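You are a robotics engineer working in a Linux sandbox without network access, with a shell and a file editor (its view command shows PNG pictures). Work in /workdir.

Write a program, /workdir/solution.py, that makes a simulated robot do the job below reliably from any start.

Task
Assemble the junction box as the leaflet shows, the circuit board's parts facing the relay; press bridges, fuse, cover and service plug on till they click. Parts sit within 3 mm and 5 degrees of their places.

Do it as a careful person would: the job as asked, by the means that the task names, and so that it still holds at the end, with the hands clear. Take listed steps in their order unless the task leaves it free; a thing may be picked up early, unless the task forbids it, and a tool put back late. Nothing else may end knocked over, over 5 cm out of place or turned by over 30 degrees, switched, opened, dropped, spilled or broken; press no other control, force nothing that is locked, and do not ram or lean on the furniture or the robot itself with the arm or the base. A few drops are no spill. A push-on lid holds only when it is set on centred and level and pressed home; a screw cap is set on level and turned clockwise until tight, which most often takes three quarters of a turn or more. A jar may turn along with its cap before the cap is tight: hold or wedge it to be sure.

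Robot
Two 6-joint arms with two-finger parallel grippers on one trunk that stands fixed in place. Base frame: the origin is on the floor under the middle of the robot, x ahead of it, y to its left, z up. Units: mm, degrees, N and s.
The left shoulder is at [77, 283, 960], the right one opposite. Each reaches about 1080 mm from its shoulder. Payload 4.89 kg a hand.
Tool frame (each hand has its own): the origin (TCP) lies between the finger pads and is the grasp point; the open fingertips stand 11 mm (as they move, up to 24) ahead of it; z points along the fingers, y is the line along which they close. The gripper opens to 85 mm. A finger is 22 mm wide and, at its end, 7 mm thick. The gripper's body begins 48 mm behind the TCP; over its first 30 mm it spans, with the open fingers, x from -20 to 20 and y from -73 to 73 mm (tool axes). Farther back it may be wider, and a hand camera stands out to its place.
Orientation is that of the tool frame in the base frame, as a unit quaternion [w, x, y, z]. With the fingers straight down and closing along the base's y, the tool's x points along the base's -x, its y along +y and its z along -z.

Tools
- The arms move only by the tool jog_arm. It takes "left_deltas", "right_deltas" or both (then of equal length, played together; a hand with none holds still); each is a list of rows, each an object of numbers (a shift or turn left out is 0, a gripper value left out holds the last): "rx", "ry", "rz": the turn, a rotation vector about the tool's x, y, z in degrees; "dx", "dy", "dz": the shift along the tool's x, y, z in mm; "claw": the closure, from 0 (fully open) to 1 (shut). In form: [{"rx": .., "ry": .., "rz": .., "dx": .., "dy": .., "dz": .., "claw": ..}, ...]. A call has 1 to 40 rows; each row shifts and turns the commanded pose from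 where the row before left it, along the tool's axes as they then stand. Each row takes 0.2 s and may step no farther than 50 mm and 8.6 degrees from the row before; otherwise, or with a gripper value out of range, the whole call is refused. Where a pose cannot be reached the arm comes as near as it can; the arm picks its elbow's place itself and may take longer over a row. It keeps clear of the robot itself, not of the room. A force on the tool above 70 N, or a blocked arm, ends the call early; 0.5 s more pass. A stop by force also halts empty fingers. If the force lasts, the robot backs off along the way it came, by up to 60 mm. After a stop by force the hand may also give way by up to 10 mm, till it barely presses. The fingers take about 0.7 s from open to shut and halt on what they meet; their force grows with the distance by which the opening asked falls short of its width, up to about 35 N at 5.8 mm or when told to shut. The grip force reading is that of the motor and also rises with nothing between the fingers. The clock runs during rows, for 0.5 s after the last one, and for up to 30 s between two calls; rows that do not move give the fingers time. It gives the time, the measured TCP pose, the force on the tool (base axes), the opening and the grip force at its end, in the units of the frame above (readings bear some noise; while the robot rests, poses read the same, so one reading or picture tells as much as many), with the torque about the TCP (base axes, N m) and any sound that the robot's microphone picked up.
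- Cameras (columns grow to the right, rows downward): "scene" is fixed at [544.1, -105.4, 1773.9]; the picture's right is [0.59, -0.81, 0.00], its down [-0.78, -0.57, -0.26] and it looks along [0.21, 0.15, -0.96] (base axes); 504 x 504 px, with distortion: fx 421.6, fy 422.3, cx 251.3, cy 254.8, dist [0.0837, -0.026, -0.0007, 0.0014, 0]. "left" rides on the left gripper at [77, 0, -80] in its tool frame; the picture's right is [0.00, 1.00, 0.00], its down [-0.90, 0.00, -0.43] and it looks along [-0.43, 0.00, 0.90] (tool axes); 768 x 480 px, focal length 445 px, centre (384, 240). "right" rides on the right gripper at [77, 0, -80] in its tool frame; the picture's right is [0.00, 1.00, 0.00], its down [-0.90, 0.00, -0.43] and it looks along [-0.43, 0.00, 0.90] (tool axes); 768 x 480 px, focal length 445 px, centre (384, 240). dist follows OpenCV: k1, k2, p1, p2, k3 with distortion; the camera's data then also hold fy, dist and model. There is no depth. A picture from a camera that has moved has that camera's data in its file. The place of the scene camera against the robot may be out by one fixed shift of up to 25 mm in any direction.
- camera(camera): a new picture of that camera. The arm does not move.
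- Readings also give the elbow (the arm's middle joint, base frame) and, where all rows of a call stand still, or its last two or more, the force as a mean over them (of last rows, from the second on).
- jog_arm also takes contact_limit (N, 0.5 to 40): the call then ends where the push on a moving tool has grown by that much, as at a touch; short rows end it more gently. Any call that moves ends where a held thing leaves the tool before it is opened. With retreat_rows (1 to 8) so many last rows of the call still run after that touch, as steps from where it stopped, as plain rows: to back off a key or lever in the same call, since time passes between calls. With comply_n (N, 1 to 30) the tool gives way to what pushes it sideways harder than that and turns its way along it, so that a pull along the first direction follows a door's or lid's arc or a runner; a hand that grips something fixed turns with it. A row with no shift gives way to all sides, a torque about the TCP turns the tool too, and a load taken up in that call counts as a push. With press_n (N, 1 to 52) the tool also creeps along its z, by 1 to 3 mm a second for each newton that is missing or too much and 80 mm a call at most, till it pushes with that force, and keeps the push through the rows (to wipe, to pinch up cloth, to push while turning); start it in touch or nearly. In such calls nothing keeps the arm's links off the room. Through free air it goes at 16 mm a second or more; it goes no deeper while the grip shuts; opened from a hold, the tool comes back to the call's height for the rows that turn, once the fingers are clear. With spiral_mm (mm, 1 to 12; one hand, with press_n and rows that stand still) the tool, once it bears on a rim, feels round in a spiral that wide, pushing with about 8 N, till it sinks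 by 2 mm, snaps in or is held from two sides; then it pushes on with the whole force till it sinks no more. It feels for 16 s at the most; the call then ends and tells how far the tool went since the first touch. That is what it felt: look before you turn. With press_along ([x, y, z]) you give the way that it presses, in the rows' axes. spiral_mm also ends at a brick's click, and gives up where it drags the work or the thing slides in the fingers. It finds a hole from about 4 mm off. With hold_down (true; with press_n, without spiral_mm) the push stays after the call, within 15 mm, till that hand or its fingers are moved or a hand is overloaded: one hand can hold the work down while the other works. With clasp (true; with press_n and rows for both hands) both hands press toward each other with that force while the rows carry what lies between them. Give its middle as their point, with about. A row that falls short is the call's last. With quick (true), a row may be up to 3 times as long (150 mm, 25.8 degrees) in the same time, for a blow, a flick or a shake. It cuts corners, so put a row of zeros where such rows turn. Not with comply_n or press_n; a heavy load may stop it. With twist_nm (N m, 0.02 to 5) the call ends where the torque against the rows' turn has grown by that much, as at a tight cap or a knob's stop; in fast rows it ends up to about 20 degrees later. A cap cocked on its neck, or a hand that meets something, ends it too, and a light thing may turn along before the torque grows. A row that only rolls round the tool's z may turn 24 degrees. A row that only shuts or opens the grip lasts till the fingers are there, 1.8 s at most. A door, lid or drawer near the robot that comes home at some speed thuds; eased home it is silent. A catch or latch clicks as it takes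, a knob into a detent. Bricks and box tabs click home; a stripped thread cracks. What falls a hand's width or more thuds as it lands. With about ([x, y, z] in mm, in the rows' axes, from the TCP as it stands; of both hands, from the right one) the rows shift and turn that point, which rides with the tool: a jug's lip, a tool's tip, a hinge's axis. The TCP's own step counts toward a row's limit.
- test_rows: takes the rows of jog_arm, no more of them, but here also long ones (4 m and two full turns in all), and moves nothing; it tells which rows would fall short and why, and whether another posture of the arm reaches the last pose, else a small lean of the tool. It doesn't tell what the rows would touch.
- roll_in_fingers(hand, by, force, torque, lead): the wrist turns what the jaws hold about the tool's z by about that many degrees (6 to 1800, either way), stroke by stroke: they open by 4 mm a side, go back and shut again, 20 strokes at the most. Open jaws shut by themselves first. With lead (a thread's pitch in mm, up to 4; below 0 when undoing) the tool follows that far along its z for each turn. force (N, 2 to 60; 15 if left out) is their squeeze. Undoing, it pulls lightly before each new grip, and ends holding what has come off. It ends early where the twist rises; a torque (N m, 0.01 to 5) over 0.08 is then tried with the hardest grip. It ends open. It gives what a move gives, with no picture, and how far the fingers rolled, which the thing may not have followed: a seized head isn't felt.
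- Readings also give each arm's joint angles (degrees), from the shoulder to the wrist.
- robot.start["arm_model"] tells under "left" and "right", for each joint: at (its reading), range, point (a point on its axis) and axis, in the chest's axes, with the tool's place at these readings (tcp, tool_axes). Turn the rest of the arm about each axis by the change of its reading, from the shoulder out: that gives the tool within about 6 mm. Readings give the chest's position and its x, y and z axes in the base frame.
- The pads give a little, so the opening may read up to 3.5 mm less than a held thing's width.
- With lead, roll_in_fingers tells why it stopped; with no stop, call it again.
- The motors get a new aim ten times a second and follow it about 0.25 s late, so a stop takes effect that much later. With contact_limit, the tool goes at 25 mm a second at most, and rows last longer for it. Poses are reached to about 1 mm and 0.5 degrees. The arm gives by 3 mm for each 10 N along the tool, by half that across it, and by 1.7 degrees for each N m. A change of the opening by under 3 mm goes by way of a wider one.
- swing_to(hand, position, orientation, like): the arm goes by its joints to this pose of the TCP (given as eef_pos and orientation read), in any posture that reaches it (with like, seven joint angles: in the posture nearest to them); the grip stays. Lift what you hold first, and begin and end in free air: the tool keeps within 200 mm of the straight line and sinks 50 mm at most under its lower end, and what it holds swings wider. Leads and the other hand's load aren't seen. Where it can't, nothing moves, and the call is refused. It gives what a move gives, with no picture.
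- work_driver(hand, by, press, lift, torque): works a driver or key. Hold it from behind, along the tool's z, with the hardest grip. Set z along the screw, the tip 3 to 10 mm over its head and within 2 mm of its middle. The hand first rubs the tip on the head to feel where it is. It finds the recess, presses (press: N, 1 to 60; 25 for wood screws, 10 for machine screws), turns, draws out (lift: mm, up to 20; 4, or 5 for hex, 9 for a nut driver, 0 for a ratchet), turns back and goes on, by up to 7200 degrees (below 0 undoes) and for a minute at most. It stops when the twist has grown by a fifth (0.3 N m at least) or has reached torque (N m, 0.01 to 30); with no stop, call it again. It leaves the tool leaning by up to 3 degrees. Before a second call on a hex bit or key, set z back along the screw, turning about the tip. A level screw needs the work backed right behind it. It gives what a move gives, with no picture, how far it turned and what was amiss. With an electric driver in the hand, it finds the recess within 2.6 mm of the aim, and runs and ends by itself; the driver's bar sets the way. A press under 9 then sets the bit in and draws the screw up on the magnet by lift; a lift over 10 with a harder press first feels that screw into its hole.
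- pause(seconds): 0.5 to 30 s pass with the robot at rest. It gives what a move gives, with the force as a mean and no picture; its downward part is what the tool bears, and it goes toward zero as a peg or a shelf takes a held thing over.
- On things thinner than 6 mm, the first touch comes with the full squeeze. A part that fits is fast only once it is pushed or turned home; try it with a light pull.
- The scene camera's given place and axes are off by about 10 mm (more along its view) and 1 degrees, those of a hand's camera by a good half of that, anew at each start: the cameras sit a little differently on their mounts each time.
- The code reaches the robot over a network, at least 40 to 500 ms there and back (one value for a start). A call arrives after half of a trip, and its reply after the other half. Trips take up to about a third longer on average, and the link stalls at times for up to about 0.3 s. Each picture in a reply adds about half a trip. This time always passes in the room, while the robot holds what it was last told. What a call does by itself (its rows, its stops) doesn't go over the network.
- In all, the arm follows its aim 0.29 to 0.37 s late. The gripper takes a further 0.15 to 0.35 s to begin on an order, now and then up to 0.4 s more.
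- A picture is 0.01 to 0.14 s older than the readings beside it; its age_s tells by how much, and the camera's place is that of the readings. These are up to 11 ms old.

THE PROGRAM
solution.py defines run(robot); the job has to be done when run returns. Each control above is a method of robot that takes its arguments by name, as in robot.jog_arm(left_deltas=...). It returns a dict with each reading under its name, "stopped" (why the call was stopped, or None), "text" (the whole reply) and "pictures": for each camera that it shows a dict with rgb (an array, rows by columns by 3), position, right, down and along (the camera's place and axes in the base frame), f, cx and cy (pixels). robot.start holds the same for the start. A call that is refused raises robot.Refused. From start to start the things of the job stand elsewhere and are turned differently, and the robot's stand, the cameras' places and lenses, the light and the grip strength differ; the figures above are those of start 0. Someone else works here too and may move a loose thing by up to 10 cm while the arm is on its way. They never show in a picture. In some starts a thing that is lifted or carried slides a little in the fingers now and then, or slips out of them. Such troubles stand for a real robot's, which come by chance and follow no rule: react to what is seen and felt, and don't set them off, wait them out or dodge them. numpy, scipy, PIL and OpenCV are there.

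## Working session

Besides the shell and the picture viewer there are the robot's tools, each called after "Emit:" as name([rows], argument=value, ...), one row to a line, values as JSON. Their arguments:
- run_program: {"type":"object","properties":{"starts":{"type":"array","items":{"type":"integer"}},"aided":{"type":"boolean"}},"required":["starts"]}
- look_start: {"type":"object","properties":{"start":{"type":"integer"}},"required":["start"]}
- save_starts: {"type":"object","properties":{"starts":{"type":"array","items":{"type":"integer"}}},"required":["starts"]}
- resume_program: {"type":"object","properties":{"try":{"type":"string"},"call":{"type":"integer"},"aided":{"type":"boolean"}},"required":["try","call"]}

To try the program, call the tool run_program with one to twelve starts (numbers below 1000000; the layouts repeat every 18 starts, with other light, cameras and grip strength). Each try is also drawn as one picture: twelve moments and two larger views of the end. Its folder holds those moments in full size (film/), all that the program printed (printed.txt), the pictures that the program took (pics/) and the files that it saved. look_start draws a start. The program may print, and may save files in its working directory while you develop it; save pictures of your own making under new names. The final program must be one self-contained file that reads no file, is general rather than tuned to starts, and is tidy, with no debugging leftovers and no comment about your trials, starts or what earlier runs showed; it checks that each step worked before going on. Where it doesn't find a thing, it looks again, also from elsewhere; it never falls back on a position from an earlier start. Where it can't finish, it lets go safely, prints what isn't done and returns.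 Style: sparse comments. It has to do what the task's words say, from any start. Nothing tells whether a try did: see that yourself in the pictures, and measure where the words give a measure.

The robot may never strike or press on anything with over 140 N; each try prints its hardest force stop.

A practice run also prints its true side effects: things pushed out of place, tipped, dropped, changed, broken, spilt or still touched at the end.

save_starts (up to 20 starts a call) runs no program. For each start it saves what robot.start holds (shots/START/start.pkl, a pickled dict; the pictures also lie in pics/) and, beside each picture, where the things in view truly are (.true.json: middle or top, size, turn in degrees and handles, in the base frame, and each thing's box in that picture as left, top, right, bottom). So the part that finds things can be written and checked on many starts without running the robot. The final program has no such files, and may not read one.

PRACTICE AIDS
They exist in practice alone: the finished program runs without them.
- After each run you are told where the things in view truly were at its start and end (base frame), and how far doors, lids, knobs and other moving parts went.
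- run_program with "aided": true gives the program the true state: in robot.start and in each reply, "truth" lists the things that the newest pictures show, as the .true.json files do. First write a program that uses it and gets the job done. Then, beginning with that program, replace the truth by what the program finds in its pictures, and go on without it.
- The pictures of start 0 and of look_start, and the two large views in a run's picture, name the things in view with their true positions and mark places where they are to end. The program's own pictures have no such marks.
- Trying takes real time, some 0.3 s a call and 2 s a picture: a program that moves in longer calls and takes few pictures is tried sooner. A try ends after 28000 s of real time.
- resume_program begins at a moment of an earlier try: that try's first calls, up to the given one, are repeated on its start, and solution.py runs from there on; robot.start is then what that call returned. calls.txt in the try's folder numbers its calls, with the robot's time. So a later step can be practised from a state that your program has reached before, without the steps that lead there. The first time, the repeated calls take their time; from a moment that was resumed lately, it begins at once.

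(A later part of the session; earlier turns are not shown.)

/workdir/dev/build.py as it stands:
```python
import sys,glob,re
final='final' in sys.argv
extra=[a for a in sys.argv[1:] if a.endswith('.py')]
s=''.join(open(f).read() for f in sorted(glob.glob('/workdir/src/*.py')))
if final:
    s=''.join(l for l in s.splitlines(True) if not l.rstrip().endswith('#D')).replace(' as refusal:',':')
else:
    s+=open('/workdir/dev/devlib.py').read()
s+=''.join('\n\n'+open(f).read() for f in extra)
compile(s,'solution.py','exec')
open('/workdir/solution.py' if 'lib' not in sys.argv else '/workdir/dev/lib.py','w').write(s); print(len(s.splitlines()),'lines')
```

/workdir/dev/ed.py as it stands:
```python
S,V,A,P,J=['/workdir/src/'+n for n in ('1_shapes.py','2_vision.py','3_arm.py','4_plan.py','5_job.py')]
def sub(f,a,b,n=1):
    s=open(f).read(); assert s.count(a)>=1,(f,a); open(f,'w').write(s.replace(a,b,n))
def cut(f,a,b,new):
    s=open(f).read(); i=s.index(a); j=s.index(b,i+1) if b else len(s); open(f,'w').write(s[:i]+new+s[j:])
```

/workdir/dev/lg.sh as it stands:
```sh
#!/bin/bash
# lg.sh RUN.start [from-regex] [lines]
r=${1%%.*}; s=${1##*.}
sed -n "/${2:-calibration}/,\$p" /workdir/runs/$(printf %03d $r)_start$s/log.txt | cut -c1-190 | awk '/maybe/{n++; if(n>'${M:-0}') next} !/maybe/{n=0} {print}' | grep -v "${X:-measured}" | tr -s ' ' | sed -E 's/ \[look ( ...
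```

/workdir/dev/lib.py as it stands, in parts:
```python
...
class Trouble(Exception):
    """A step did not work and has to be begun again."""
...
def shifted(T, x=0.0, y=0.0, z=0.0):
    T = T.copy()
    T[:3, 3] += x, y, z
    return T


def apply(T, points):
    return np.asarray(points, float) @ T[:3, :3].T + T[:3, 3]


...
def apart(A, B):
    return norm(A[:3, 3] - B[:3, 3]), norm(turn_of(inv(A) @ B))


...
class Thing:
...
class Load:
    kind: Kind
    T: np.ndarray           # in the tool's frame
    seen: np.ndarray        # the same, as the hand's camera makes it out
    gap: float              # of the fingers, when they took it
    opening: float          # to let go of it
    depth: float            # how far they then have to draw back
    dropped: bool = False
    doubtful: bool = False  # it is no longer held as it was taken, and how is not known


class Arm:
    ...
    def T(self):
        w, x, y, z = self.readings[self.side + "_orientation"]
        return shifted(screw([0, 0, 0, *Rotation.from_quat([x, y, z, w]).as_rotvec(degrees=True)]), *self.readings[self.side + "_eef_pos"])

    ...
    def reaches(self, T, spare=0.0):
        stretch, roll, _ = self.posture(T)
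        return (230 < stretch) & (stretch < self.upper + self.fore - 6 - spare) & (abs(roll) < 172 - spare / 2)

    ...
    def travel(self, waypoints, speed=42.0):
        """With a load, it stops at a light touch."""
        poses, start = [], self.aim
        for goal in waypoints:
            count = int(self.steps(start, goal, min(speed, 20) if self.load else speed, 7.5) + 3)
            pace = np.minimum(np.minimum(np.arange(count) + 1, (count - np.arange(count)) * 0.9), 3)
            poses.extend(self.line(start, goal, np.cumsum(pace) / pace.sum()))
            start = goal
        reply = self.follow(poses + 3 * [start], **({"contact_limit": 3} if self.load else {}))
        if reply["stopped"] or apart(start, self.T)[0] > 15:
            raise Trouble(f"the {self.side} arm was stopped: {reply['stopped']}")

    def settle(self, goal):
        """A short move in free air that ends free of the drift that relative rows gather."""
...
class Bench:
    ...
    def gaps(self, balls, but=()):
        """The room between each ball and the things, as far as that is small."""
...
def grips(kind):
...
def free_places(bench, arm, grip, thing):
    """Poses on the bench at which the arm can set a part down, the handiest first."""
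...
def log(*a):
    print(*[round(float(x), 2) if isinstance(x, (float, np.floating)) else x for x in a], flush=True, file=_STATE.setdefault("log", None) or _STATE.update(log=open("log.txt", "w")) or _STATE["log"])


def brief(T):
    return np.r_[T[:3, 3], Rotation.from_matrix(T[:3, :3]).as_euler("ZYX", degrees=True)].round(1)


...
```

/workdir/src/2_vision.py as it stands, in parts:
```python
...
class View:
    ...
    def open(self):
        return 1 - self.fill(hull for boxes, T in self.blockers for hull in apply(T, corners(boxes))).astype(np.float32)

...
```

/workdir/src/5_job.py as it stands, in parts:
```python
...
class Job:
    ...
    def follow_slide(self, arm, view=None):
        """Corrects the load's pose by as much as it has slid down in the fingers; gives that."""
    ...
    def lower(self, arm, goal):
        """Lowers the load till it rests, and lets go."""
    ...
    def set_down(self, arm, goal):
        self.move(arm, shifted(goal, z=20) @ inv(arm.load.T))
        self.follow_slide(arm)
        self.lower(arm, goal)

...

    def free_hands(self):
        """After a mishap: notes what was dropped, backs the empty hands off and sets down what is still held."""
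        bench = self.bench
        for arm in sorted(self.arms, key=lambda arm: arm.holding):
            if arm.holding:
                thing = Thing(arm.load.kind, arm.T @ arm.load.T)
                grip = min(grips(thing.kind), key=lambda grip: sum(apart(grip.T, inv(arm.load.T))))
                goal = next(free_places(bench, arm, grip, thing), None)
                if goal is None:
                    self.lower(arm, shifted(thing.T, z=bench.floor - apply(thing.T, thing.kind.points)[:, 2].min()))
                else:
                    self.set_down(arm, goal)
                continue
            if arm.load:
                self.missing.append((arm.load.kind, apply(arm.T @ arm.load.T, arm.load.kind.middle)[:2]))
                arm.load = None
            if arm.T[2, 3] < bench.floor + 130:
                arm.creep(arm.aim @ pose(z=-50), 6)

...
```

View /workdir/runs/025_start4/film.png

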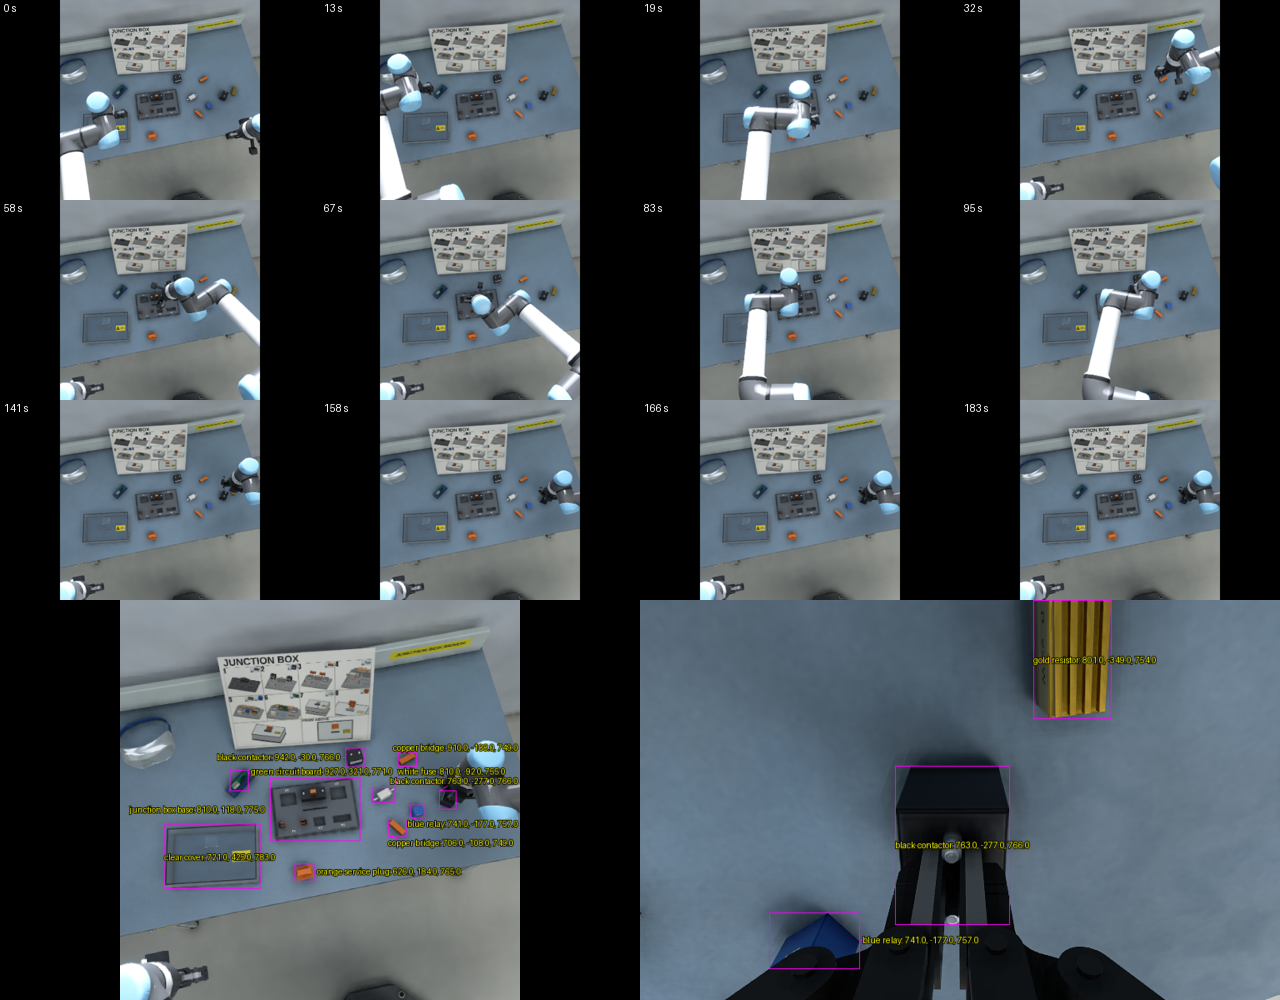

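```bash
cd /workdir && PYTHONPATH=dev python3 - <<'E'
from ed import *
cut(J,'    def free_hands(self):','            if arm.load:\n                self.missing.append','''    def put_away(self, arm):
        """Sets the load down: where it hangs if it is ill held over a free place or can't be carried off, else in the open."""
        bench, load = self.bench, arm.load
        load.mishaps += 1
        self.follow_slide(arm)
        thing = Thing(load.kind, arm.T @ load.T)
        below = shifted(thing.T, z=bench.floor - apply(thing.T, load.kind.points)[:, 2].min())
        free = bench.gaps(np.pad(apply(below, load.kind.skin), ((0, 0), (0, 1)))).min() > 15
        grip = min(grips(load.kind), key=lambda grip: sum(apart(grip.T, inv(load.T))))
        goal = None if load.mishaps > 3 or (load.doubtful and free) else next(free_places(bench, arm, grip, thing), None)
        if goal is None:
            self.lower(arm, below)
        else:
            if arm.reaches(higher := shifted(arm.aim, z=25)) and arm.T[2, 3] < bench.floor + 130:
                arm.creep(higher, 3, 12)
            self.set_down(arm, goal)

    def free_hands(self):
        """After a mishap: notes what was dropped, backs the empty hands off and sets down what is still held."""
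        bench = self.bench
        for arm in sorted(self.arms, key=lambda arm: arm.holding):
            if arm.holding:
                self.put_away(arm)
                continue
''')
sub(A,'''    doubtful: bool = False  # it is no longer held as it was taken, and how is not known
''','''    doubtful: bool = False  # it is no longer held as it was taken, and how is not known
    mishaps: int = 0
''')
sub(A,'''            raise Trouble(f"the {self.side} arm was stopped: {reply['stopped']}")

    def settle''','''            log("   stopped", reply["stopped"], self.force, self.gap, brief(inv(start) @ self.T))  #D
            raise Trouble(f"the {self.side} arm was stopped on its way")

    def settle''')
sub(A,'''            raise Trouble(f"the {self.side} arm was stopped: {reply['stopped']}")

    def creep''','''            log("   stopped", reply["stopped"], self.force, self.gap)  #D
            raise Trouble(f"the {self.side} arm was stopped on its way")

    def creep''')
E
sed -n '/def put_away/,/def step/p' src/5_job.py; python3 dev/build.py
```

```text
    def put_away(self, arm):
        """Sets the load down: where it hangs if it is ill held over a free place or can't be carried off, else in the open."""
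        bench, load = self.bench, arm.load
        load.mishaps += 1
        self.follow_slide(arm)
        thing = Thing(load.kind, arm.T @ load.T)
        below = shifted(thing.T, z=bench.floor - apply(thing.T, load.kind.points)[:, 2].min())
        free = bench.gaps(np.pad(apply(below, load.kind.skin), ((0, 0), (0, 1)))).min() > 15
        grip = min(grips(load.kind), key=lambda grip: sum(apart(grip.T, inv(load.T))))
        goal = None if load.mishaps > 3 or (load.doubtful and free) else next(free_places(bench, arm, grip, thing), None)
        if goal is None:
            self.lower(arm, below)
        else:
            if arm.reaches(higher := shifted(arm.aim, z=25)) and arm.T[2, 3] < bench.floor + 130:
                arm.creep(higher, 3, 12)
            self.set_down(arm, goal)

    def free_hands(self):
        """After a mishap: notes what was dropped, backs the empty hands off and sets down what is still held."""
        bench = self.bench
        for arm in sorted(self.arms, key=lambda arm: arm.holding):
            if arm.holding:
                self.put_away(arm)
                continue
            if arm.load:
                self.missing.append((arm.load.kind, apply(arm.T @ arm.load.T, arm.load.kind.middle)[:2]))
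                arm.load = None
            if arm.T[2, 3] < bench.floor + 130:
                arm.creep(arm.aim @ pose(z=-50), 6)

    def step(self, seat):
2118 lines
```

Emit:
run_program(starts=[4,6,7,8,9,10,11], aided=true)

```text
start 4: the program ran to its end; ended at 1344 s after 514 calls; force stops 0; side effects: none; picture: runs/026_start4/film.png
truly, at the start (base frame, mm): junction box base middle [810.0, 118.0, 775.0], turned -93.0 degrees; black contactor middle [783.0, -278.0, 766.0], turned 145.0 degrees; black contactor middle [942.0, -30.0, 766.0], turned 93.0 degrees; blue relay middle [741.0, -177.0, 757.0], turned -89.0 degrees; gold resistor middle [801.0, -349.0, 754.0], turned -28.0 degrees; green circuit board middle [927.0, 321.0, 771.0], turned -52.0 degrees; white fuse middle [810.0, -92.0, 755.0], turned 109.0 degrees; copper bridge middle [910.0, -188.0, 749.0], turned 108.0 degrees; copper bridge middle [706.0, -108.0, 749.0], turned -145.0 degrees; clear cover middle [721.0, 425.0, 783.0], turned -98.0 degrees; orange service plug middle [626.0, 184.0, 765.0], turned 91.0 degrees; board holder middle [931.0, 324.0, 748.0], turned -52.0 degrees
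truly, at the end (base frame, mm): junction box base middle [810.0, 118.0, 775.0], turned -93.0 degrees; black contactor middle [849.0, 191.0, 774.0], turned 87.0 degrees; black contactor middle [840.0, 41.0, 774.0], turned 87.0 degrees; blue relay middle [765.0, 113.0, 765.0], turned -93.0 degrees; gold resistor middle [761.0, 45.0, 762.0], turned 87.0 degrees; green circuit board middle [801.0, 119.0, 775.0], turned -93.0 degrees; white fuse middle [770.0, 191.0, 775.0], turned -93.0 degrees; copper bridge middle [842.0, 71.0, 800.0], turned 87.0 degrees; copper bridge middle [847.0, 162.0, 800.0], turned -94.0 degrees; clear cover middle [810.0, 118.0, 792.0], turned -93.0 degrees; orange service plug middle [845.0, 116.0, 815.0], turned 86.0 degrees
Mishap: the left arm was stopped on its way
Mishap: the fuse was not gripped
Mishap: the fuse was not gripped
Mishap: the fuse can't be gripped where it lies
Mishap: the fuse can't be gripped where it lies
Mishap: the circuit board is not in its seat
The junction box is assembled.

start 6: the program ran to its end; ended at 882 s after 332 calls; force stops 0; side effects: none; picture: runs/026_start6/film.png
truly, at the start (base frame, mm): junction box base middle [700.0, 109.0, 775.0], turned 175.0 degrees; black contactor middle [495.0, 113.0, 766.0], turned -174.0 degrees; black contactor middle [633.0, -124.0, 766.0], turned 5.0 degrees; blue relay middle [553.0, -14.0, 757.0], turned -158.0 degrees; gold resistor middle [541.0, -183.0, 754.0], turned -88.0 degrees; green circuit board middle [789.0, 265.0, 771.0], turned -88.0 degrees; white fuse middle [762.0, -79.0, 755.0], turned -43.0 degrees; copper bridge middle [566.0, -71.0, 749.0], turned -4.0 degrees; copper bridge middle [730.0, -197.0, 749.0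], turned 118.0 degrees; clear cover middle [625.0, 389.0, 783.0], turned 59.0 degrees; orange service plug middle [802.0, 484.0, 765.0], turned -107.0 degrees; board holder middle [794.0, 266.0, 748.0], turned -88.0 degrees
truly, at the end (base frame, mm): junction box base middle [700.0, 109.0, 775.0], turned 175.0 degrees; black contactor middle [771.0, 67.0, 774.0], turned 175.0 degrees; black contactor middle [621.0, 81.0, 774.0], turned -6.0 degrees; blue relay middle [697.0, 154.0, 765.0], turned 174.0 degrees; gold resistor middle [630.0, 160.0, 762.0], turned -6.0 degrees; green circuit board middle [701.0, 118.0, 775.0], turned 175.0 degrees; white fuse middle [774.0, 146.0, 775.0], turned -6.0 degrees; copper bridge middle [742.0, 70.0, 800.0], turned -6.0 degrees; copper bridge middle [651.0, 78.0, 800.0], turned 174.0 degrees; clear cover middle [700.0, 109.0, 792.0], turned 174.0 degrees; orange service plug middle [697.0, 74.0, 815.0], turned 174.0 degrees
Mishap: the circuit board is not in its seat
Mishap: the circuit board is not where it was
The junction box is assembled.

start 7: the program ran to its end; ended at 792 s after 293 calls; force stops 0; side effects: none; picture: runs/026_start7/film.png
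truly, at the start (base frame, mm): junction box base middle [625.0, 50.0, 775.0], turned -90.0 degrees; black contactor middle [602.0, -282.0, 766.0], turned 12.0 degrees; black contactor middle [756.0, -115.0, 766.0], turned 18.0 degrees; blue relay middle [532.0, -175.0, 757.0], turned -69.0 degrees; gold resistor middle [796.0, 63.0, 754.0], turned 53.0 degrees; green circuit board middle [730.0, 339.0, 771.0], turned -80.0 degrees; white fuse middle [513.0, -263.0, 755.0], turned -101.0 degrees; copper bridge middle [686.0, -321.0, 749.0], turned 165.0 degrees; copper bridge middle [645.0, -160.0, 749.0], turned -111.0 degrees; clear cover middle [557.0, 362.0, 783.0], turned -74.0 degrees; orange service plug middle [470.0, 39.0, 765.0], turned 88.0 degrees; board holder middle [734.0, 340.0, 748.0], turned -80.0 degrees
truly, at the end (base frame, mm): junction box base middle [626.0, 49.0, 775.0], turned -90.0 degrees; black contactor middle [662.0, -26.0, 774.0], turned 90.0 degrees; black contactor middle [662.0, 124.0, 774.0], turned 90.0 degrees; blue relay middle [583.0, 42.0, 765.0], turned -90.0 degrees; gold resistor middle [583.0, -25.0, 762.0], turned 91.0 degrees; green circuit board middle [617.0, 50.0, 775.0], turned -90.0 degrees; white fuse middle [582.0, 119.0, 775.0], turned -90.0 degrees; copper bridge middle [662.0, 4.0, 800.0], turned -89.0 degrees; copper bridge middle [661.0, 95.0, 800.0], turned -90.0 degrees; clear cover middle [626.0, 49.0, 792.0], turned -90.0 degrees; orange service plug middle [661.0, 49.0, 815.0], turned 91.0 degrees
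The junction box is assembled.

start 8: the program ran to its end; ended at 815 s after 284 calls; force stops 0; side effects: none; picture: runs/026_start8/film.png
truly, at the start (base frame, mm): junction box base middle [750.0, -45.0, 775.0], turned -70.0 degrees; black contactor middle [951.0, -160.0, 766.0], turned -10.0 degrees; black contactor middle [808.0, -274.0, 766.0], turned 154.0 degrees; blue relay middle [957.0, -333.0, 757.0], turned 105.0 degrees; gold resistor middle [738.0, -453.0, 754.0], turned -88.0 degrees; green circuit board middle [929.0, 248.0, 771.0], turned -104.0 degrees; white fuse middle [726.0, -272.0, 755.0], turned 53.0 degrees; copper bridge middle [603.0, -136.0, 749.0], turned 81.0 degrees; copper bridge middle [616.0, -251.0, 749.0], turned -62.0 degrees; clear cover middle [775.0, 263.0, 783.0], turned -105.0 degrees; orange service plug middle [622.0, 275.0, 765.0], turned 30.0 degrees
truly, at the end (base frame, mm): junction box base middle [751.0, -45.0, 775.0], turned -70.0 degrees; black contactor middle [810.0, -104.0, 774.0], turned -70.0 degrees; black contactor middle [758.0, 37.0, 774.0], turned 110.0 degrees; blue relay middle [713.0, -68.0, 765.0], turned 110.0 degrees; gold resistor middle [735.0, -131.0, 762.0], turned -70.0 degrees; green circuit board middle [742.0, -49.0, 775.0], turned -70.0 degrees; white fuse middle [686.0, 6.0, 776.0], turned 110.0 degrees; copper bridge middle [768.0, 9.0, 800.0], turned 110.0 degrees; copper bridge middle [799.0, -76.0, 800.0], turned -70.0 degrees; clear cover middle [751.0, -45.0, 792.0], turned -70.0 degrees; orange service plug middle [783.0, -33.0, 815.0], turned -70.0 degrees
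Mishap: the left arm was stopped on its way
The junction box is assembled.

start 9: the program ran to its end; ended at 783 s after 307 calls; force stops 0; side effects: none; picture: runs/026_start9/film.png
truly, at the start (base frame, mm): junction box base middle [692.0, 25.0, 775.0], turned 165.0 degrees; black contactor middle [712.0, -172.0, 766.0], turned -158.0 degrees; black contactor middle [831.0, -187.0, 766.0], turned -125.0 degrees; blue relay middle [516.0, -48.0, 757.0], turned 170.0 degrees; gold resistor middle [500.0, -240.0, 754.0], turned 95.0 degrees; green circuit board middle [805.0, 217.0, 771.0], turned -70.0 degrees; white fuse middle [622.0, 185.0, 755.0], turned 45.0 degrees; copper bridge middle [530.0, -170.0, 749.0], turned -121.0 degrees; copper bridge middle [713.0, -275.0, 749.0], turned -168.0 degrees; clear cover middle [659.0, 387.0, 783.0], turned -100.0 degrees; orange service plug middle [497.0, 66.0, 765.0], turned -85.0 degrees; board holder middle [810.0, 219.0, 748.0], turned -70.0 degrees
truly, at the end (base frame, mm): junction box base middle [691.0, 25.0, 775.0], turned 165.0 degrees; black contactor middle [755.0, -27.0, 774.0], turned 165.0 degrees; black contactor middle [609.0, 11.0, 774.0], turned 165.0 degrees; blue relay middle [694.0, 70.0, 765.0], turned 166.0 degrees; gold resistor middle [629.0, 87.0, 762.0], turned 166.0 degrees; green circuit board middle [693.0, 35.0, 775.0], turned 165.0 degrees; white fuse middle [770.0, 50.0, 775.0], turned -15.0 degrees; copper bridge middle [638.0, 3.0, 800.0], turned 166.0 degrees; copper bridge middle [726.0, -20.0, 800.0], turned 166.0 degrees; clear cover middle [691.0, 25.0, 792.0], turned 166.0 degrees; orange service plug middle [682.0, -9.0, 815.0],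 turned 166.0 degrees
Mishap: the right arm was stopped on its way
Mishap: the service plug did not come up as it should
The junction box is assembled.

start 10: the program ran to its end; ended at 791 s after 314 calls; force stops 0; side effects: none; picture: runs/026_start10/film.png
truly, at the start (base frame, mm): junction box base middle [599.0, 34.0, 775.0], turned 8.0 degrees; black contactor middle [834.0, 45.0, 766.0], turned -168.0 degrees; black contactor middle [741.0, -177.0, 766.0], turned 40.0 degrees; blue relay middle [638.0, -272.0, 757.0], turned -14.0 degrees; gold resistor middle [569.0, -297.0, 754.0], turned -68.0 degrees; green circuit board middle [832.0, 239.0, 771.0], turned -72.0 degrees; white fuse middle [670.0, -423.0, 755.0], turned -69.0 degrees; copper bridge middle [593.0, -149.0, 749.0], turned 166.0 degrees; copper bridge middle [530.0, -228.0, 749.0], turned -15.0 degrees; clear cover middle [680.0, 321.0, 783.0], turned -78.0 degrees; orange service plug middle [525.0, 232.0, 765.0], turned -80.0 degrees; board holder middle [836.0, 240.0, 748.0], turned -72.0 degrees
truly, at the end (base frame, mm): junction box base middle [599.0, 34.0, 775.0], turned 8.0 degrees; black contactor middle [669.0, 79.0, 774.0], turned -172.0 degrees; black contactor middle [520.0, 59.0, 774.0], turned 8.0 degrees; blue relay middle [613.0, -9.0, 765.0], turned 7.0 degrees; gold resistor middle [680.0, 0.0, 762.0], turned 8.0 degrees; green circuit board middle [600.0, 25.0, 775.0], turned 8.0 degrees; white fuse middle [536.0, -19.0, 775.0], turned 8.0 degrees; copper bridge middle [639.0, 75.0, 800.0], turned -172.0 degrees; copper bridge middle [549.0, 62.0, 800.0], turned 7.0 degrees; clear cover middle [599.0, 34.0, 792.0], turned 8.0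 degrees; orange service plug middle [594.0, 69.0, 815.0], turned -172.0 degrees
Mishap: the resistor slipped out
The junction box is assembled.

start 11: the program ran to its end; ended at 887 s after 322 calls; force stops 0; side effects: none; picture: runs/026_start11/film.png
truly, at the start (base frame, mm): junction box base middle [779.0, -53.0, 775.0], turned -112.0 degrees; black contactor middle [612.0, -389.0, 766.0], turned 8.0 degrees; black contactor middle [587.0, -521.0, 766.0], turned -43.0 degrees; blue relay middle [584.0, 77.0, 757.0], turned -164.0 degrees; gold resistor middle [560.0, -2.0, 754.0], turned 145.0 degrees; green circuit board middle [865.0, 181.0, 771.0], turned -96.0 degrees; white fuse middle [774.0, -287.0, 755.0], turned -98.0 degrees; copper bridge middle [837.0, -297.0, 749.0], turned -26.0 degrees; copper bridge middle [615.0, -65.0, 749.0], turned -18.0 degrees; clear cover middle [724.0, 258.0, 783.0], turned -84.0 degrees; orange service plug middle [570.0, 176.0, 765.0], turned 15.0 degrees; board holder middle [870.0, 180.0, 748.0], turned -96.0 degrees
truly, at the end (base frame, mm): junction box base middle [779.0, -52.0, 775.0], turned -112.0 degrees; black contactor middle [783.0, -134.0, 774.0], turned 68.0 degrees; black contactor middle [841.0, 5.0, 774.0], turned 68.0 degrees; blue relay middle [735.0, -42.0, 765.0], turned -112.0 degrees; gold resistor middle [710.0, -104.0, 762.0], turned -112.0 degrees; green circuit board middle [771.0, -48.0, 775.0], turned -112.0 degrees; white fuse middle [766.0, 30.0, 775.0], turned -112.0 degrees; copper bridge middle [829.0, -23.0, 800.0], turned 67.0 degrees; copper bridge middle [794.0, -107.0, 800.0], turned -112.0 degrees; clear cover middle [779.0, -52.0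, 792.0], turned -112.0 degrees; orange service plug middle [812.0, -65.0, 815.0], turned 68.0 degrees
Mishap: the contactor has slid too far in the fingers
Mishap: the bridge is not where it was
The junction box is assembled.
```

```bash
cd /workdir; dev/lg.sh 26.8 '^fuse' 22; echo ......; dev/lg.sh 26.8 'stopped' 14; echo ......; dev/lg.sh 26.6 '^circuit' 45
```

```text
fuse right grip 0 direct [ 725.9 -273. 740. 52.9 0. 0. ]
#42 #43  gap 22.0 force [ 0.6 -0.4 0.2] off [-1.2 -0.5 0.2 0.1 -0.3 -0. ]
#44  lifted None 22.0 [-0.4 -0.5 -1.3]
#45  hold 0.0 0.78 [0.78] TRUE [0.8 0.2 0.2] tilt 0
#46  hold 0.0 0.8 [0.8] TRUE [0.4 1. 0.2] tilt 0
 hover base None 0
 down [ 0.7 -0.1 9. 0. -0.4 -0. ] [-0.3 0.3 -0.7] 22.0 14 (right hand): the force on the tool c None
#47  hold 0.0 0.86 [0.86] TRUE [-0.4 1.9 0. ] tilt 0
 press 20 [ 0.1 -0.2 1.2 0.3 -0.3 0.1] [ 0.7 0.5 -6. ] 22.0 12 (right hand): the force on the tool c snap
#48  base [0.3 0.2 0. 0.1 0. 0. ] 3
 seated fuse [-0.2 -0.7 0.5 -0.4 -0.1 -0.1] 0.73 TRUE [0.2 1.4 1. ] tilt 0
resistor right grip 0 direct [ 737.3 -454.1 740. 92.6 0. 0. ]
#49 #50  gap 18.3 force [ 0.1 -0.5 1. ] off [-0.7 -0.2 -0.5 0.2 0. 0.2]
#51  lifted None 18.3 [ 0.1 0.1 -0.8]
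#52  hold 0.5 0.55 [0.42] TRUE [-0.9 1. -0.1] tilt 0
#53  hold 0.5 0.51 [0.35] TRUE [-0.8 0.5 -0.3] tilt 1
 hover base [-0.1 -0.2 0. -0.1 0. 0. ] 2
 down [ 0.3 0.2 -0.1 -0.1 0. -0.1] [-1.2 0.4 4.7] 18.3 None
#54  base [-0.1 -0.3 0. -0.1 0. 0. ] 3
 seated resistor [ 0.3 0.2 -0. -0.1 0.1 -0.1] 0.96 TRUE [ 0.4 0.5 -0. ] tilt 0
relay right grip 0 direct [ 956.8 -334.6 740. 104.2 0. 0. ]
#55 #56  gap 24.2 force [ 0.3 0. -0.6] off [ 0.2 0.6 -0.1 0.1 0.1 -0.1]
......
TROUBLE the left arm was stopped on its way
#80  base [ 0.1 0.2 0. -0.1 0. 0. ] 3
#81 #82 #83 #84  made out (array([655.84, 205.3 , 763.93]), array([ 655.7, 205.5, 738.9, -171.7, -0.2, -0.5]), 1.01) TRUE [([656.0, 206.0, 765.0], 8.0, 0)]
service plug left grip 0 direct [ 655.8 205.3 740. -171.9 0. 0. ]
#85 #86  gap 14.1 force [0.2 0.2 0.2] off [-0.4 0.5 -0.6 -0.1 -0.2 0.2]
#87  lifted None 14.1 [-0.1 1.1 0. ]
#88  hold 0.0 0.96 [0.96] TRUE [-0.4 -0.3 0.3] tilt 0
#89  hold 0.0 0.87 [0.87] TRUE [-0.9 0.2 -0.4] tilt 0
 hover base None 0
 down [ 1. -0.6 4.3 0.3 -0.5 -0.2] [-3.1 4.9 -0.3] 14.1 25 (left hand): the force on the tool ch snap
#90  base [-0.2 0.6 0. -0. 0. 0. ] 3
 seated service plug [-0.2 0.3 0.2 0.2 -0.1 -0.1] 1.0 TRUE [-0.7 0.8 0.3] tilt 0
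......
circuit board left grip 0 direct [792.8 266.2 744.7 -87.9 -0. 3.6]
#64 #65  gap 1.7 force [ 0.6 -0.3 0.5] off [ 0. -0.5 -0.2 -0. -0.1 -0.1]
#66  lifted None 1.7 [ 0.1 0. -0.3]
#67  hold 8.0 0.34 [0.32] TRUE [ 1. -0.2 1.2] tilt 3
#68  hold 8.0 0.31 [0.24] TRUE [0.1 0.3 1. ] tilt 1
 hover base [ 0. -0.4 0. -0.1 0. 0. ] 1
 down [-0.3 0.3 -1.8 0.1 0.3 0.1] [ 0. -0.8 2.2] 1.7 None
 at wall [ 0.3 -0.5 0.3 0.1 -0. -1.4] [-0.1 -1.5 -0.7] True
#69  base [-0.4 0.3 0. 0.1 0. 0. ] 3
 seated circuit board [-0.1 0.5 0.1 -0.3 0.1 3.8] 0.57 TRUE [ 0.4 0.7 -1.1] tilt 3
#70  base [ 0.4 -0. 0. -0.1 0. 0. ] 3
 seated circuit board [-0.1 -0. 0. 0.1 -0. 0.3] 0.28 TRUE [ 0.7 0.7 -1.1] tilt 3
#71  base [-0.2 -0.2 0. 0.1 0. 0. ] 3
 seated circuit board [ 0.4 0.6 0. -0.6 0.3 4. ] 0.7 TRUE [ 0.5 0.5 -1.1] tilt 3
TROUBLE the circuit board is not in its seat
#72  base [-0. 0.2 0. -0. 0. 0. ] 3
#73 #74 #75 #76  made out (array([700.24, 118.28, 775.78]), array([699.4, 115.3, 748.3, 174.7, -1.1, 0. ]), 0.51) TRUE [([701.0, 119.0, 775.0], 175.0, 3)]
#77 #78 #79 #80  made out (array([700.32, 117.68, 773.94]), array([699.9, 112.1, 746.9, 173.9, 0.4, 5.3]), 0.55) TRUE [([701.0, 119.0, 775.0], 175.0, 3)]
 way round [1. 0. 0. 0.]
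circuit board left grip 0 direct [699.9 112.1 746.9 173.9 0.4 5.3]
#81 #82 TROUBLE the circuit board is not where it was
#83  base [-0. -0.2 0. 0. 0. 0. ] 3
#84 #85 #86 #87  made out (array([700.02, 117.34, 773.7 ]), array([699.3, 111.6, 746.7, 174.2, -0.2, 5.7]), 0.54) TRUE [([701.0, 119.0, 775.0], 175.0, 3)]
#88 #89 #90 #91  made out (array([700.3 , 117.76, 774.03]), array([699.9, 112.2, 747. , 173.8, 0.3, 5.4]), 0.57) TRUE [([701.0, 119.0, 775.0], 175.0, 3)]
 way round [1. 0. 0. 0.]
circuit board right grip 0 direct [699.9 112.2 747. 173.8 0.3 5.4]
#92 #93  gap 1.8 force [ 1. -0.7 0.7] off [ 0.2 0.7 -0.4 -0.1 0.2 0. ]
#94  lifted None 1.8 [-0.3 0.4 -1.2]
#95  hold -1.0 0.84 [0.8] TRUE [0.5 0.4 0.7] tilt 4
#96  hold -1.0 0.21 [0.21] TRUE [ 0.2 -0.2 0.6] tilt 0
 hover base [-0.1 0.3 0. 0.1 0. 0. ] 1
 down [-0.2 -0.1 -1.5 -0. -0.1 0. ] [ 0.1 -0.7 3.5] 1.8 None
 at wall [-0. -1.2 0.1 0.1 -0.1 -1.3] [ 0.1 -1.8 -0.1] True
#97  base [-0.3 -0. 0. 0. 0. 0. ] 3
 seated circuit board [-0.1 0.8 0.1 -0.4 0. 1.9] 0.81 TRUE [ 0.2 -0.1 -1.1] tilt 1
#98  base [ 0.1 0. 0. -0. 0. 0. ] 3
 seated circuit board [-0.1 0.9 0.1 -0.3 -0. 2.1] 0.85 TRUE [ 0.3 -0.1 -1.1] tilt 1
 seated contactor K1 [-0.1 -0. -0.1 0. -0. -0. ] 1.0 TRUE [ 0. 0.5 -1.2] tilt 0
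 seated contactor K2 [ 0.1 -0.1 -0. -0.1 0. 0. ] 1.0 TRUE [-0.7 -0.3 -1.2] tilt 0
 seated bridge at K1 [ 0.1 -0.1 -0.1 0. 0. -0.1] 0.97 TRUE [ 0.4 0.6 -0. ] tilt 0
 seated bridge at K2 [-0. 0.2 -0.2 -0.1 -0. 0.1] 1.0 TRUE [-0.1 -0.4 -0. ] tilt 0
 seated fuse [ 0.2 0.4 -0. -0.1 -0.1 0.3] 0.86 TRUE [ 0.2 0.4 -0.7] tilt 0
 seated resistor [-0.5 -0.1 -0.2 -0.1 -0.1 0. ] 0.76 TRUE [ 0.5 0.1 -0.7] tilt 0
 seated relay [-0.5 -0. 0.1 -0.1 -0.2 0. ] 0.83 TRUE [ 0.8 0.7 -0.7] tilt 0
cover left grip 0 direct [623.6 388.6 740.7 58.5 0. 0. ]
```

```bash
cd /workdir && dev/lg.sh 26.4 '^fuse' 120
```

```text
fuse left grip 0 direct [810.6 -93. 739.9 109.3 0. 0. ]
#51 #52  gap 22.0 force [-0.1 0.2 0.8] off [-0. 0.8 -0. -0.2 -0.2 0.1]
#53  lifted None 22.0 [ 0.4 -0.2 -0.9]
#54  hold 0.0 0.78 [0.78] TRUE [ 0.4 -0.7 0. ] tilt 0
TROUBLE the left arm was stopped on its way
#55  base [-0.3 -0. 0. -0.1 0. 0. ] 3
#56 #57 #58 #59  made out (array([776.22, -30.1 , 758.12]), array([784.9, -26.7, 746.4, 96.3, -11.6, -36.9]), 0.55) TRUE [([774.0, -30.0, 755.0], 96.0, 90)]
#60 #61 #62 #63  made out (array([774.92, -29.13, 758.52]), array([785.2, -25.9, 748.1, 96.8, -11. , -44.9]), 0.57) TRUE [([774.0, -30.0, 755.0], 96.0, 90)]
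#64  way up [0.8 0.38]
fuse left grip 66 staged [785.2 -25.9 748.1 96.8 -11. -44.9]
#65 #66  gap 57.0 force [-0.8 0.1 2.4] off [ 0.5 -0.1 -4.2 0.1 0.1 -0.6]
TROUBLE the fuse was not gripped
#67  base [-0.1 0.2 0. -0. 0. 0. ] 3
#68 #69 #70 #71  made out (array([774.79, -45.97, 756.38]), array([771.2, -46.8, 741.8, -83.8, -1.7, -14. ]), 0.61) TRUE [([777.0, -47.0, 751.0], 96.0, 90)]
#72  way up [ 0.05 -0.11]
fuse left grip 0 direct [771.2 -46.8 741.8 -83.8 -1.7 -14. ]
#73 #74  gap 32.1 force [0.7 0.5 0.9] off [-0.4 -0. 0.3 0. -0.1 -0.1]
TROUBLE the fuse was not gripped
#75  base [0.1 0.1 0. 0. 0. 0. ] 3
#76 #77 #78 #79  made out (array([775.96, -47.22, 746.97]), array([774.6, -47.5, 732. , 96.3, 0.4, 5.4]), 0.54) TRUE [([773.0, -47.0, 751.0], 96.0, 90)]
#80 #81 #82 #83  made out (array([775.34, -47.76, 747.43]), array([773.2, -48.5, 732.6, 95.5, 2.2, 8.4]), 0.65) TRUE [([773.0, -47.0, 751.0], 96.0, 90)]
#84  way up [ 0.07 -0.06]
TROUBLE the fuse can't be gripped where it lies
#85  base [ 0. 0. 0. -0. 0. 0.] 3
#86 #87 #88 #89  made out (array([771.29, -47.3 , 754.36]), array([760.6, -48.5, 743.9, -83.9, -0.5, -45.6]), 0.53) TRUE [([773.0, -47.0, 751.0], 96.0, 90)]
#90 #91 #92 #93  made out (array([771.09, -47.72, 754.36]), array([761.3, -48.8, 743.1, -83.7, -0.2, -41.1]), 0.65) TRUE [([773.0, -47.0, 751.0], 96.0, 90)]
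#94  way up [0.9 0.43]
TROUBLE the fuse can't be gripped where it lies
#95  base [ 0.1 -0.2 0. 0. 0. 0. ] 3
#96 #97 #98 #99  made out (array([773.21, -47.47, 751.38]), array([788.1, -45.8, 750.8, -83.8, 0.7, 87.9]), 0.62) TRUE [([773.0, -47.0, 751.0], 96.0, 90)]
#100  way up [3.16 1.86]
fuse left grip 124 staged [788.1 -45.8 750.8 -83.8 0.7 87.9]
#101 #102  gap 29.7 force [-1.2 0.8 0.7] off [-0.1 -0.7 0.6 0. -0. 0. ]
#103  lifted None 29.7 [0.5 0.1 0. ]
#104  hold -1.5 0.66 [0.64] TRUE [-0.1 0.5 1.1] tilt 90
#105  hold 0.0 0.59 [0.59] TRUE [0.5 0.5 0.3] tilt 91
 set down [-0.1 0.3 -0.1 -0.2 -0. 0. ]
#106  base [-0.1 0.1 0. 0. 0. 0. ] 3
#107 #108 #109 #110  made out (array([779.72, -90.23, 751.25]), array([794.6, -88.9, 750.4, 95.2, -0.2, -86.6]), 0.6) TRUE [([780.0, -90.0, 751.0], 95.0, 90)]
#111  way up [2.87 1.44]
fuse left grip 66 staged [794.6 -88.9 750.4 95.2 -0.2 -86.6]
#112 #113  gap 71.9 force [-0.3 -0.1 -0.2] off [-0. -0.4 0.3 -0.1 -0. -0. ]
#114  lifted None 71.9 [-0.8 -1. -1.2]
#115  hold 1.0 0.79 [0.75] TRUE [ 0.1 -0.2 -0. ] tilt 90
#116  hold 2.0 0.5 [0.32] TRUE [ 2.5 -1.9 -0.6] tilt 3
 set down [-0.2 -0.1 1.7 -0.2 -0. 0. ]
fuse left grip 0 direct [ 780. -90. 739.9 -130.1 0. 0. ]
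#117 #118  gap 22.0 force [0.2 0.5 0.6] off [ 0.4 0.1 0.1 0.2 -0.1 0. ]
#119  lifted None 22.0 [ 0.2 -0.2 0.2]
#120  hold 0.0 0.61 [0.61] TRUE [ 0.4 -0.5 0.2] tilt 0
#121  hold 0.5 0.77 [0.58] TRUE [ 0.6 0.5 -0.1] tilt 0
 hover base [-0. -0.1 0. -0. 0. 0. ] 1
 down [ 0.4 0.4 8.6 -0.2 0.3 0.2] [ 0. -0.1 -3. ] 22.0 14 (left hand): the force on the tool ch None
#122  hold 0.5 0.8 [0.58] TRUE [-0.1 -0.2 -0. ] tilt 0
 press 20 [ 0.2 0.5 0.4 -0.1 0.1 0.2] [-0.4 -0.3 0.9] 22.0 16 (left hand): the force on the tool ch snap
#123  base [-0. -0.1 0. 0.1 0. 0. ] 3
 seated fuse [-0.1 0.3 0.2 -0.2 0.2 0.3] 0.69 TRUE [ 1.1 -0.2 0.1] tilt 0
resistor right grip 0 direct [ 801.3 -349.8 739.9 151.1 0. 0. ]
#124 #125  gap 18.2 force [-0.5 0.1 0.3] off [ 0.1 0.1 0.3 -0.2 -0. 0.1]
#126  lifted None 18.2 [-0.5 0.1 -0.5]
#127  hold 0.0 0.6 [0.6] TRUE [0.1 0.5 0.3] tilt 0
#128  hold 0.0 0.61 [0.61] TRUE [1.2 0.1 0.8] tilt 0
 hover base [ 0.4 -0.3 0. 0. 0. 0. ] 1
 down [-0.5 -0. -0.4 -0.1 0.1 -0. ] [0.7 3.4 2.5] 18.2 None
#129  base [-0.6 0.3 0. -0.2 0. 0. ] 3
 seated resistor [ 0.4 -0.4 -0. -0.3 0.1 0.1] 0.88 TRUE [ 0.4 -0.7 0.1] tilt 0
relay right grip 0 direct [ 740.8 -176.8 739.9 90.5 0. 0. ]
#130 #131  gap 24.2 force [0.5 0.5 0.8] off [ 0.7 0.5 -0.4 0.2 0.1 -0.1]
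#132  lifted None 24.2 [ 0.6 0.4 -0.5]
#133  hold 0.0 0.97 [0.97] TRUE [0.8 0.7 0.2] tilt 0
#134  hold 0.0 0.9 [0.9] TRUE [0.3 0.8 0.2] tilt 0
 hover base [ 0.5 -0.2 0. 0.1 0. 0. ] 1
 down [ 0.6 0. -0.1 -0.2 0. -0.1] [ 1.7 -0.6 4.9] 24.2 None
#135  base [ 0.1 0.3 0. -0.2 0. 0. ] 3
 seated relay [ 0.5 0.1 0.4 0.1 0.1 -0. ] 0.76 TRUE [-0.6 0.9 0.1] tilt 0
#136 #137  board 0.9 [930.4 324.1 743.9 127.9 -0. -2.9]
 way round [0. 0. 1. 0.]
circuit board left grip 0 direct [930.4 324.1 743.9 -52.1 0. 2.9]
#138 #139  gap 1.7 force [ 0.7 -0.1 0.5] off [ 0.4 -0.2 -0.5 0.1 -0.2 0. ]
#140  lifted None 1.7 [-0.1 0.5 0.1]
#141  hold 0.0 0.71 [0.71] TRUE [-0.4 0.4 0.8] tilt 3
#142  hold 0.0 0.8 [0.8] TRUE [0.5 0.2 1.1] tilt 0
 hover base None 0
 down [-0.2 0.1 -0.4 -0.1 0. 0. ] [-0.9 1. 3. ] 1.7 None
 at wall [-0.3 0.3 1.6 -0.1 0.1 -1.4] [-0.3 0.3 0.1] True
#143  base [-0.4 -0.3 0. 0.3 0. 0. ] 3
 seated circuit board [-0.5 0.1 -0.2 -0.2 -0. 7.8] 0.64 TRUE [-1.3 -0.3 -0.3] tilt 9
#144  base [-0. -0. 0. 0.1 0. 0. ] 3
 seated circuit board [ 0.4 0.4 0. -0.3 0.2 8. ] 0.59 TRUE [-1.3 -0.3 -0.3] tilt 9
#145  base [-0.2 -0.1 0. -0.2 0. 0. ] 3
 seated circuit board [ 0. 0.2 0. -0.2 0.1 5.2] 0.49 TRUE [-1.1 -0.5 -0.3] tilt 9
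TROUBLE the circuit board is not in its seat
#146  base [0.1 0.1 0. 0.1 0. 0. ] 3
#147 #148 #149 #150  made out (array([798.74, 117.98, 771.36]), array([806.1, 117.8, 744.7, -93.6, 0.7, 9.1]), 0.61) TRUE [([799.0, 118.0, 775.0], -93.0, 9)]
 way round [0.81 0. 0. 0. ]
circuit board left grip 0 direct [806.1 117.8 744.7 -93.6 0.7 9.1]
#151 #152  gap 1.7 force [ 2.2 -0.6 2.6] off [ 0.3 0.1 -1.1 -0.1 0.2 0.3]
#153  lifted None 1.7 [0. 0. 0.]
#154  hold 0.0 0.25 [0.25] TRUE [0.5 0.5 3.6] tilt 9
#155  hold 10.0 0.39 [0.2] TRUE [0. 0.1 3.7] tilt 0
 hover base [ 0.1 -0.5 0. -0.1 0. 0. ] 1
 down [-0.2 0.2 -2.8 0.1 -0.1 0.2] [ 2.8 -0.4 -0.5] 1.7 None
 at wall [-0.2 -0.1 -0.7 -0. 0.1 -1.4] [ 0.7 -0.3 0.2] True
#156  base [0.1 0.3 0. 0. 0. 0. ] 3
 seated circuit board [-0.3 0.6 0.2 -0.2 0. 2.1] 0.67 TRUE [ 0.9 0.8 -0.3] tilt 1
#157  base [-0. -0. 0. -0. 0. 0.] 3
 seated circuit board [-0.3 0.6 0.2 -0.1 0. 2.1] 0.69 TRUE [ 1. 0.8 -0.3] tilt 1
 seated contactor K1 [-0.2 0.1 -0.2 0. -0.1 0.2] 0.96 TRUE [ 0.3 0.5 -0.4] tilt 0
 seated contactor K2 [ 0. 0.3 -0.3 -0.1 0. 0.1] 1.0 TRUE [-0. 0.2 -0.4] tilt 0
 seated bridge at K1 [ 0.1 -0.1 -0. -0.1 -0. 0. ] 0.82 TRUE [ 1. -0.1 0.8] tilt 0
 seated bridge at K2 [ 0.1 -0.2 -0. 0.1 0. 0. ] 0.87 TRUE [0.3 0.8 0.8] tilt 0
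 seated fuse [-0.3 0.4 0.3 -0.1 -0.2 0.5] 0.72 TRUE [ 0.4 -0.1 0.1] tilt 0
 seated resistor [ 0.1 -0.1 -0. -0.1 0. 0. ] 0.95 TRUE [-0.1 -0.3 0.1] tilt 0
 seated relay [ 0.4 -0.2 0. -0.1 0.1 0.1] 0.74 TRUE [-0. 0.8 0.1] tilt 0
cover left grip 0 direct [719.4 424. 739.9 -97.5 0. 0. ]
#158 #159  gap 11.9 force [0.5 0.9 0.6] off [-0.4 -0.3 -0.1 -0. 0.2 0.1]
#160  lifted None 11.9 [-0.4 0.4 -2.4]
#161  hold 0.0 0.77 [0.77] TRUE [0.2 0.8 0.4] tilt 0
#162  hold 0.0 0.7 [0.7] TRUE [ 0.5 0.1 -0.2] tilt 0
 hover base [-0.1 -0.1 0. -0. 0. 0. ] 1
```

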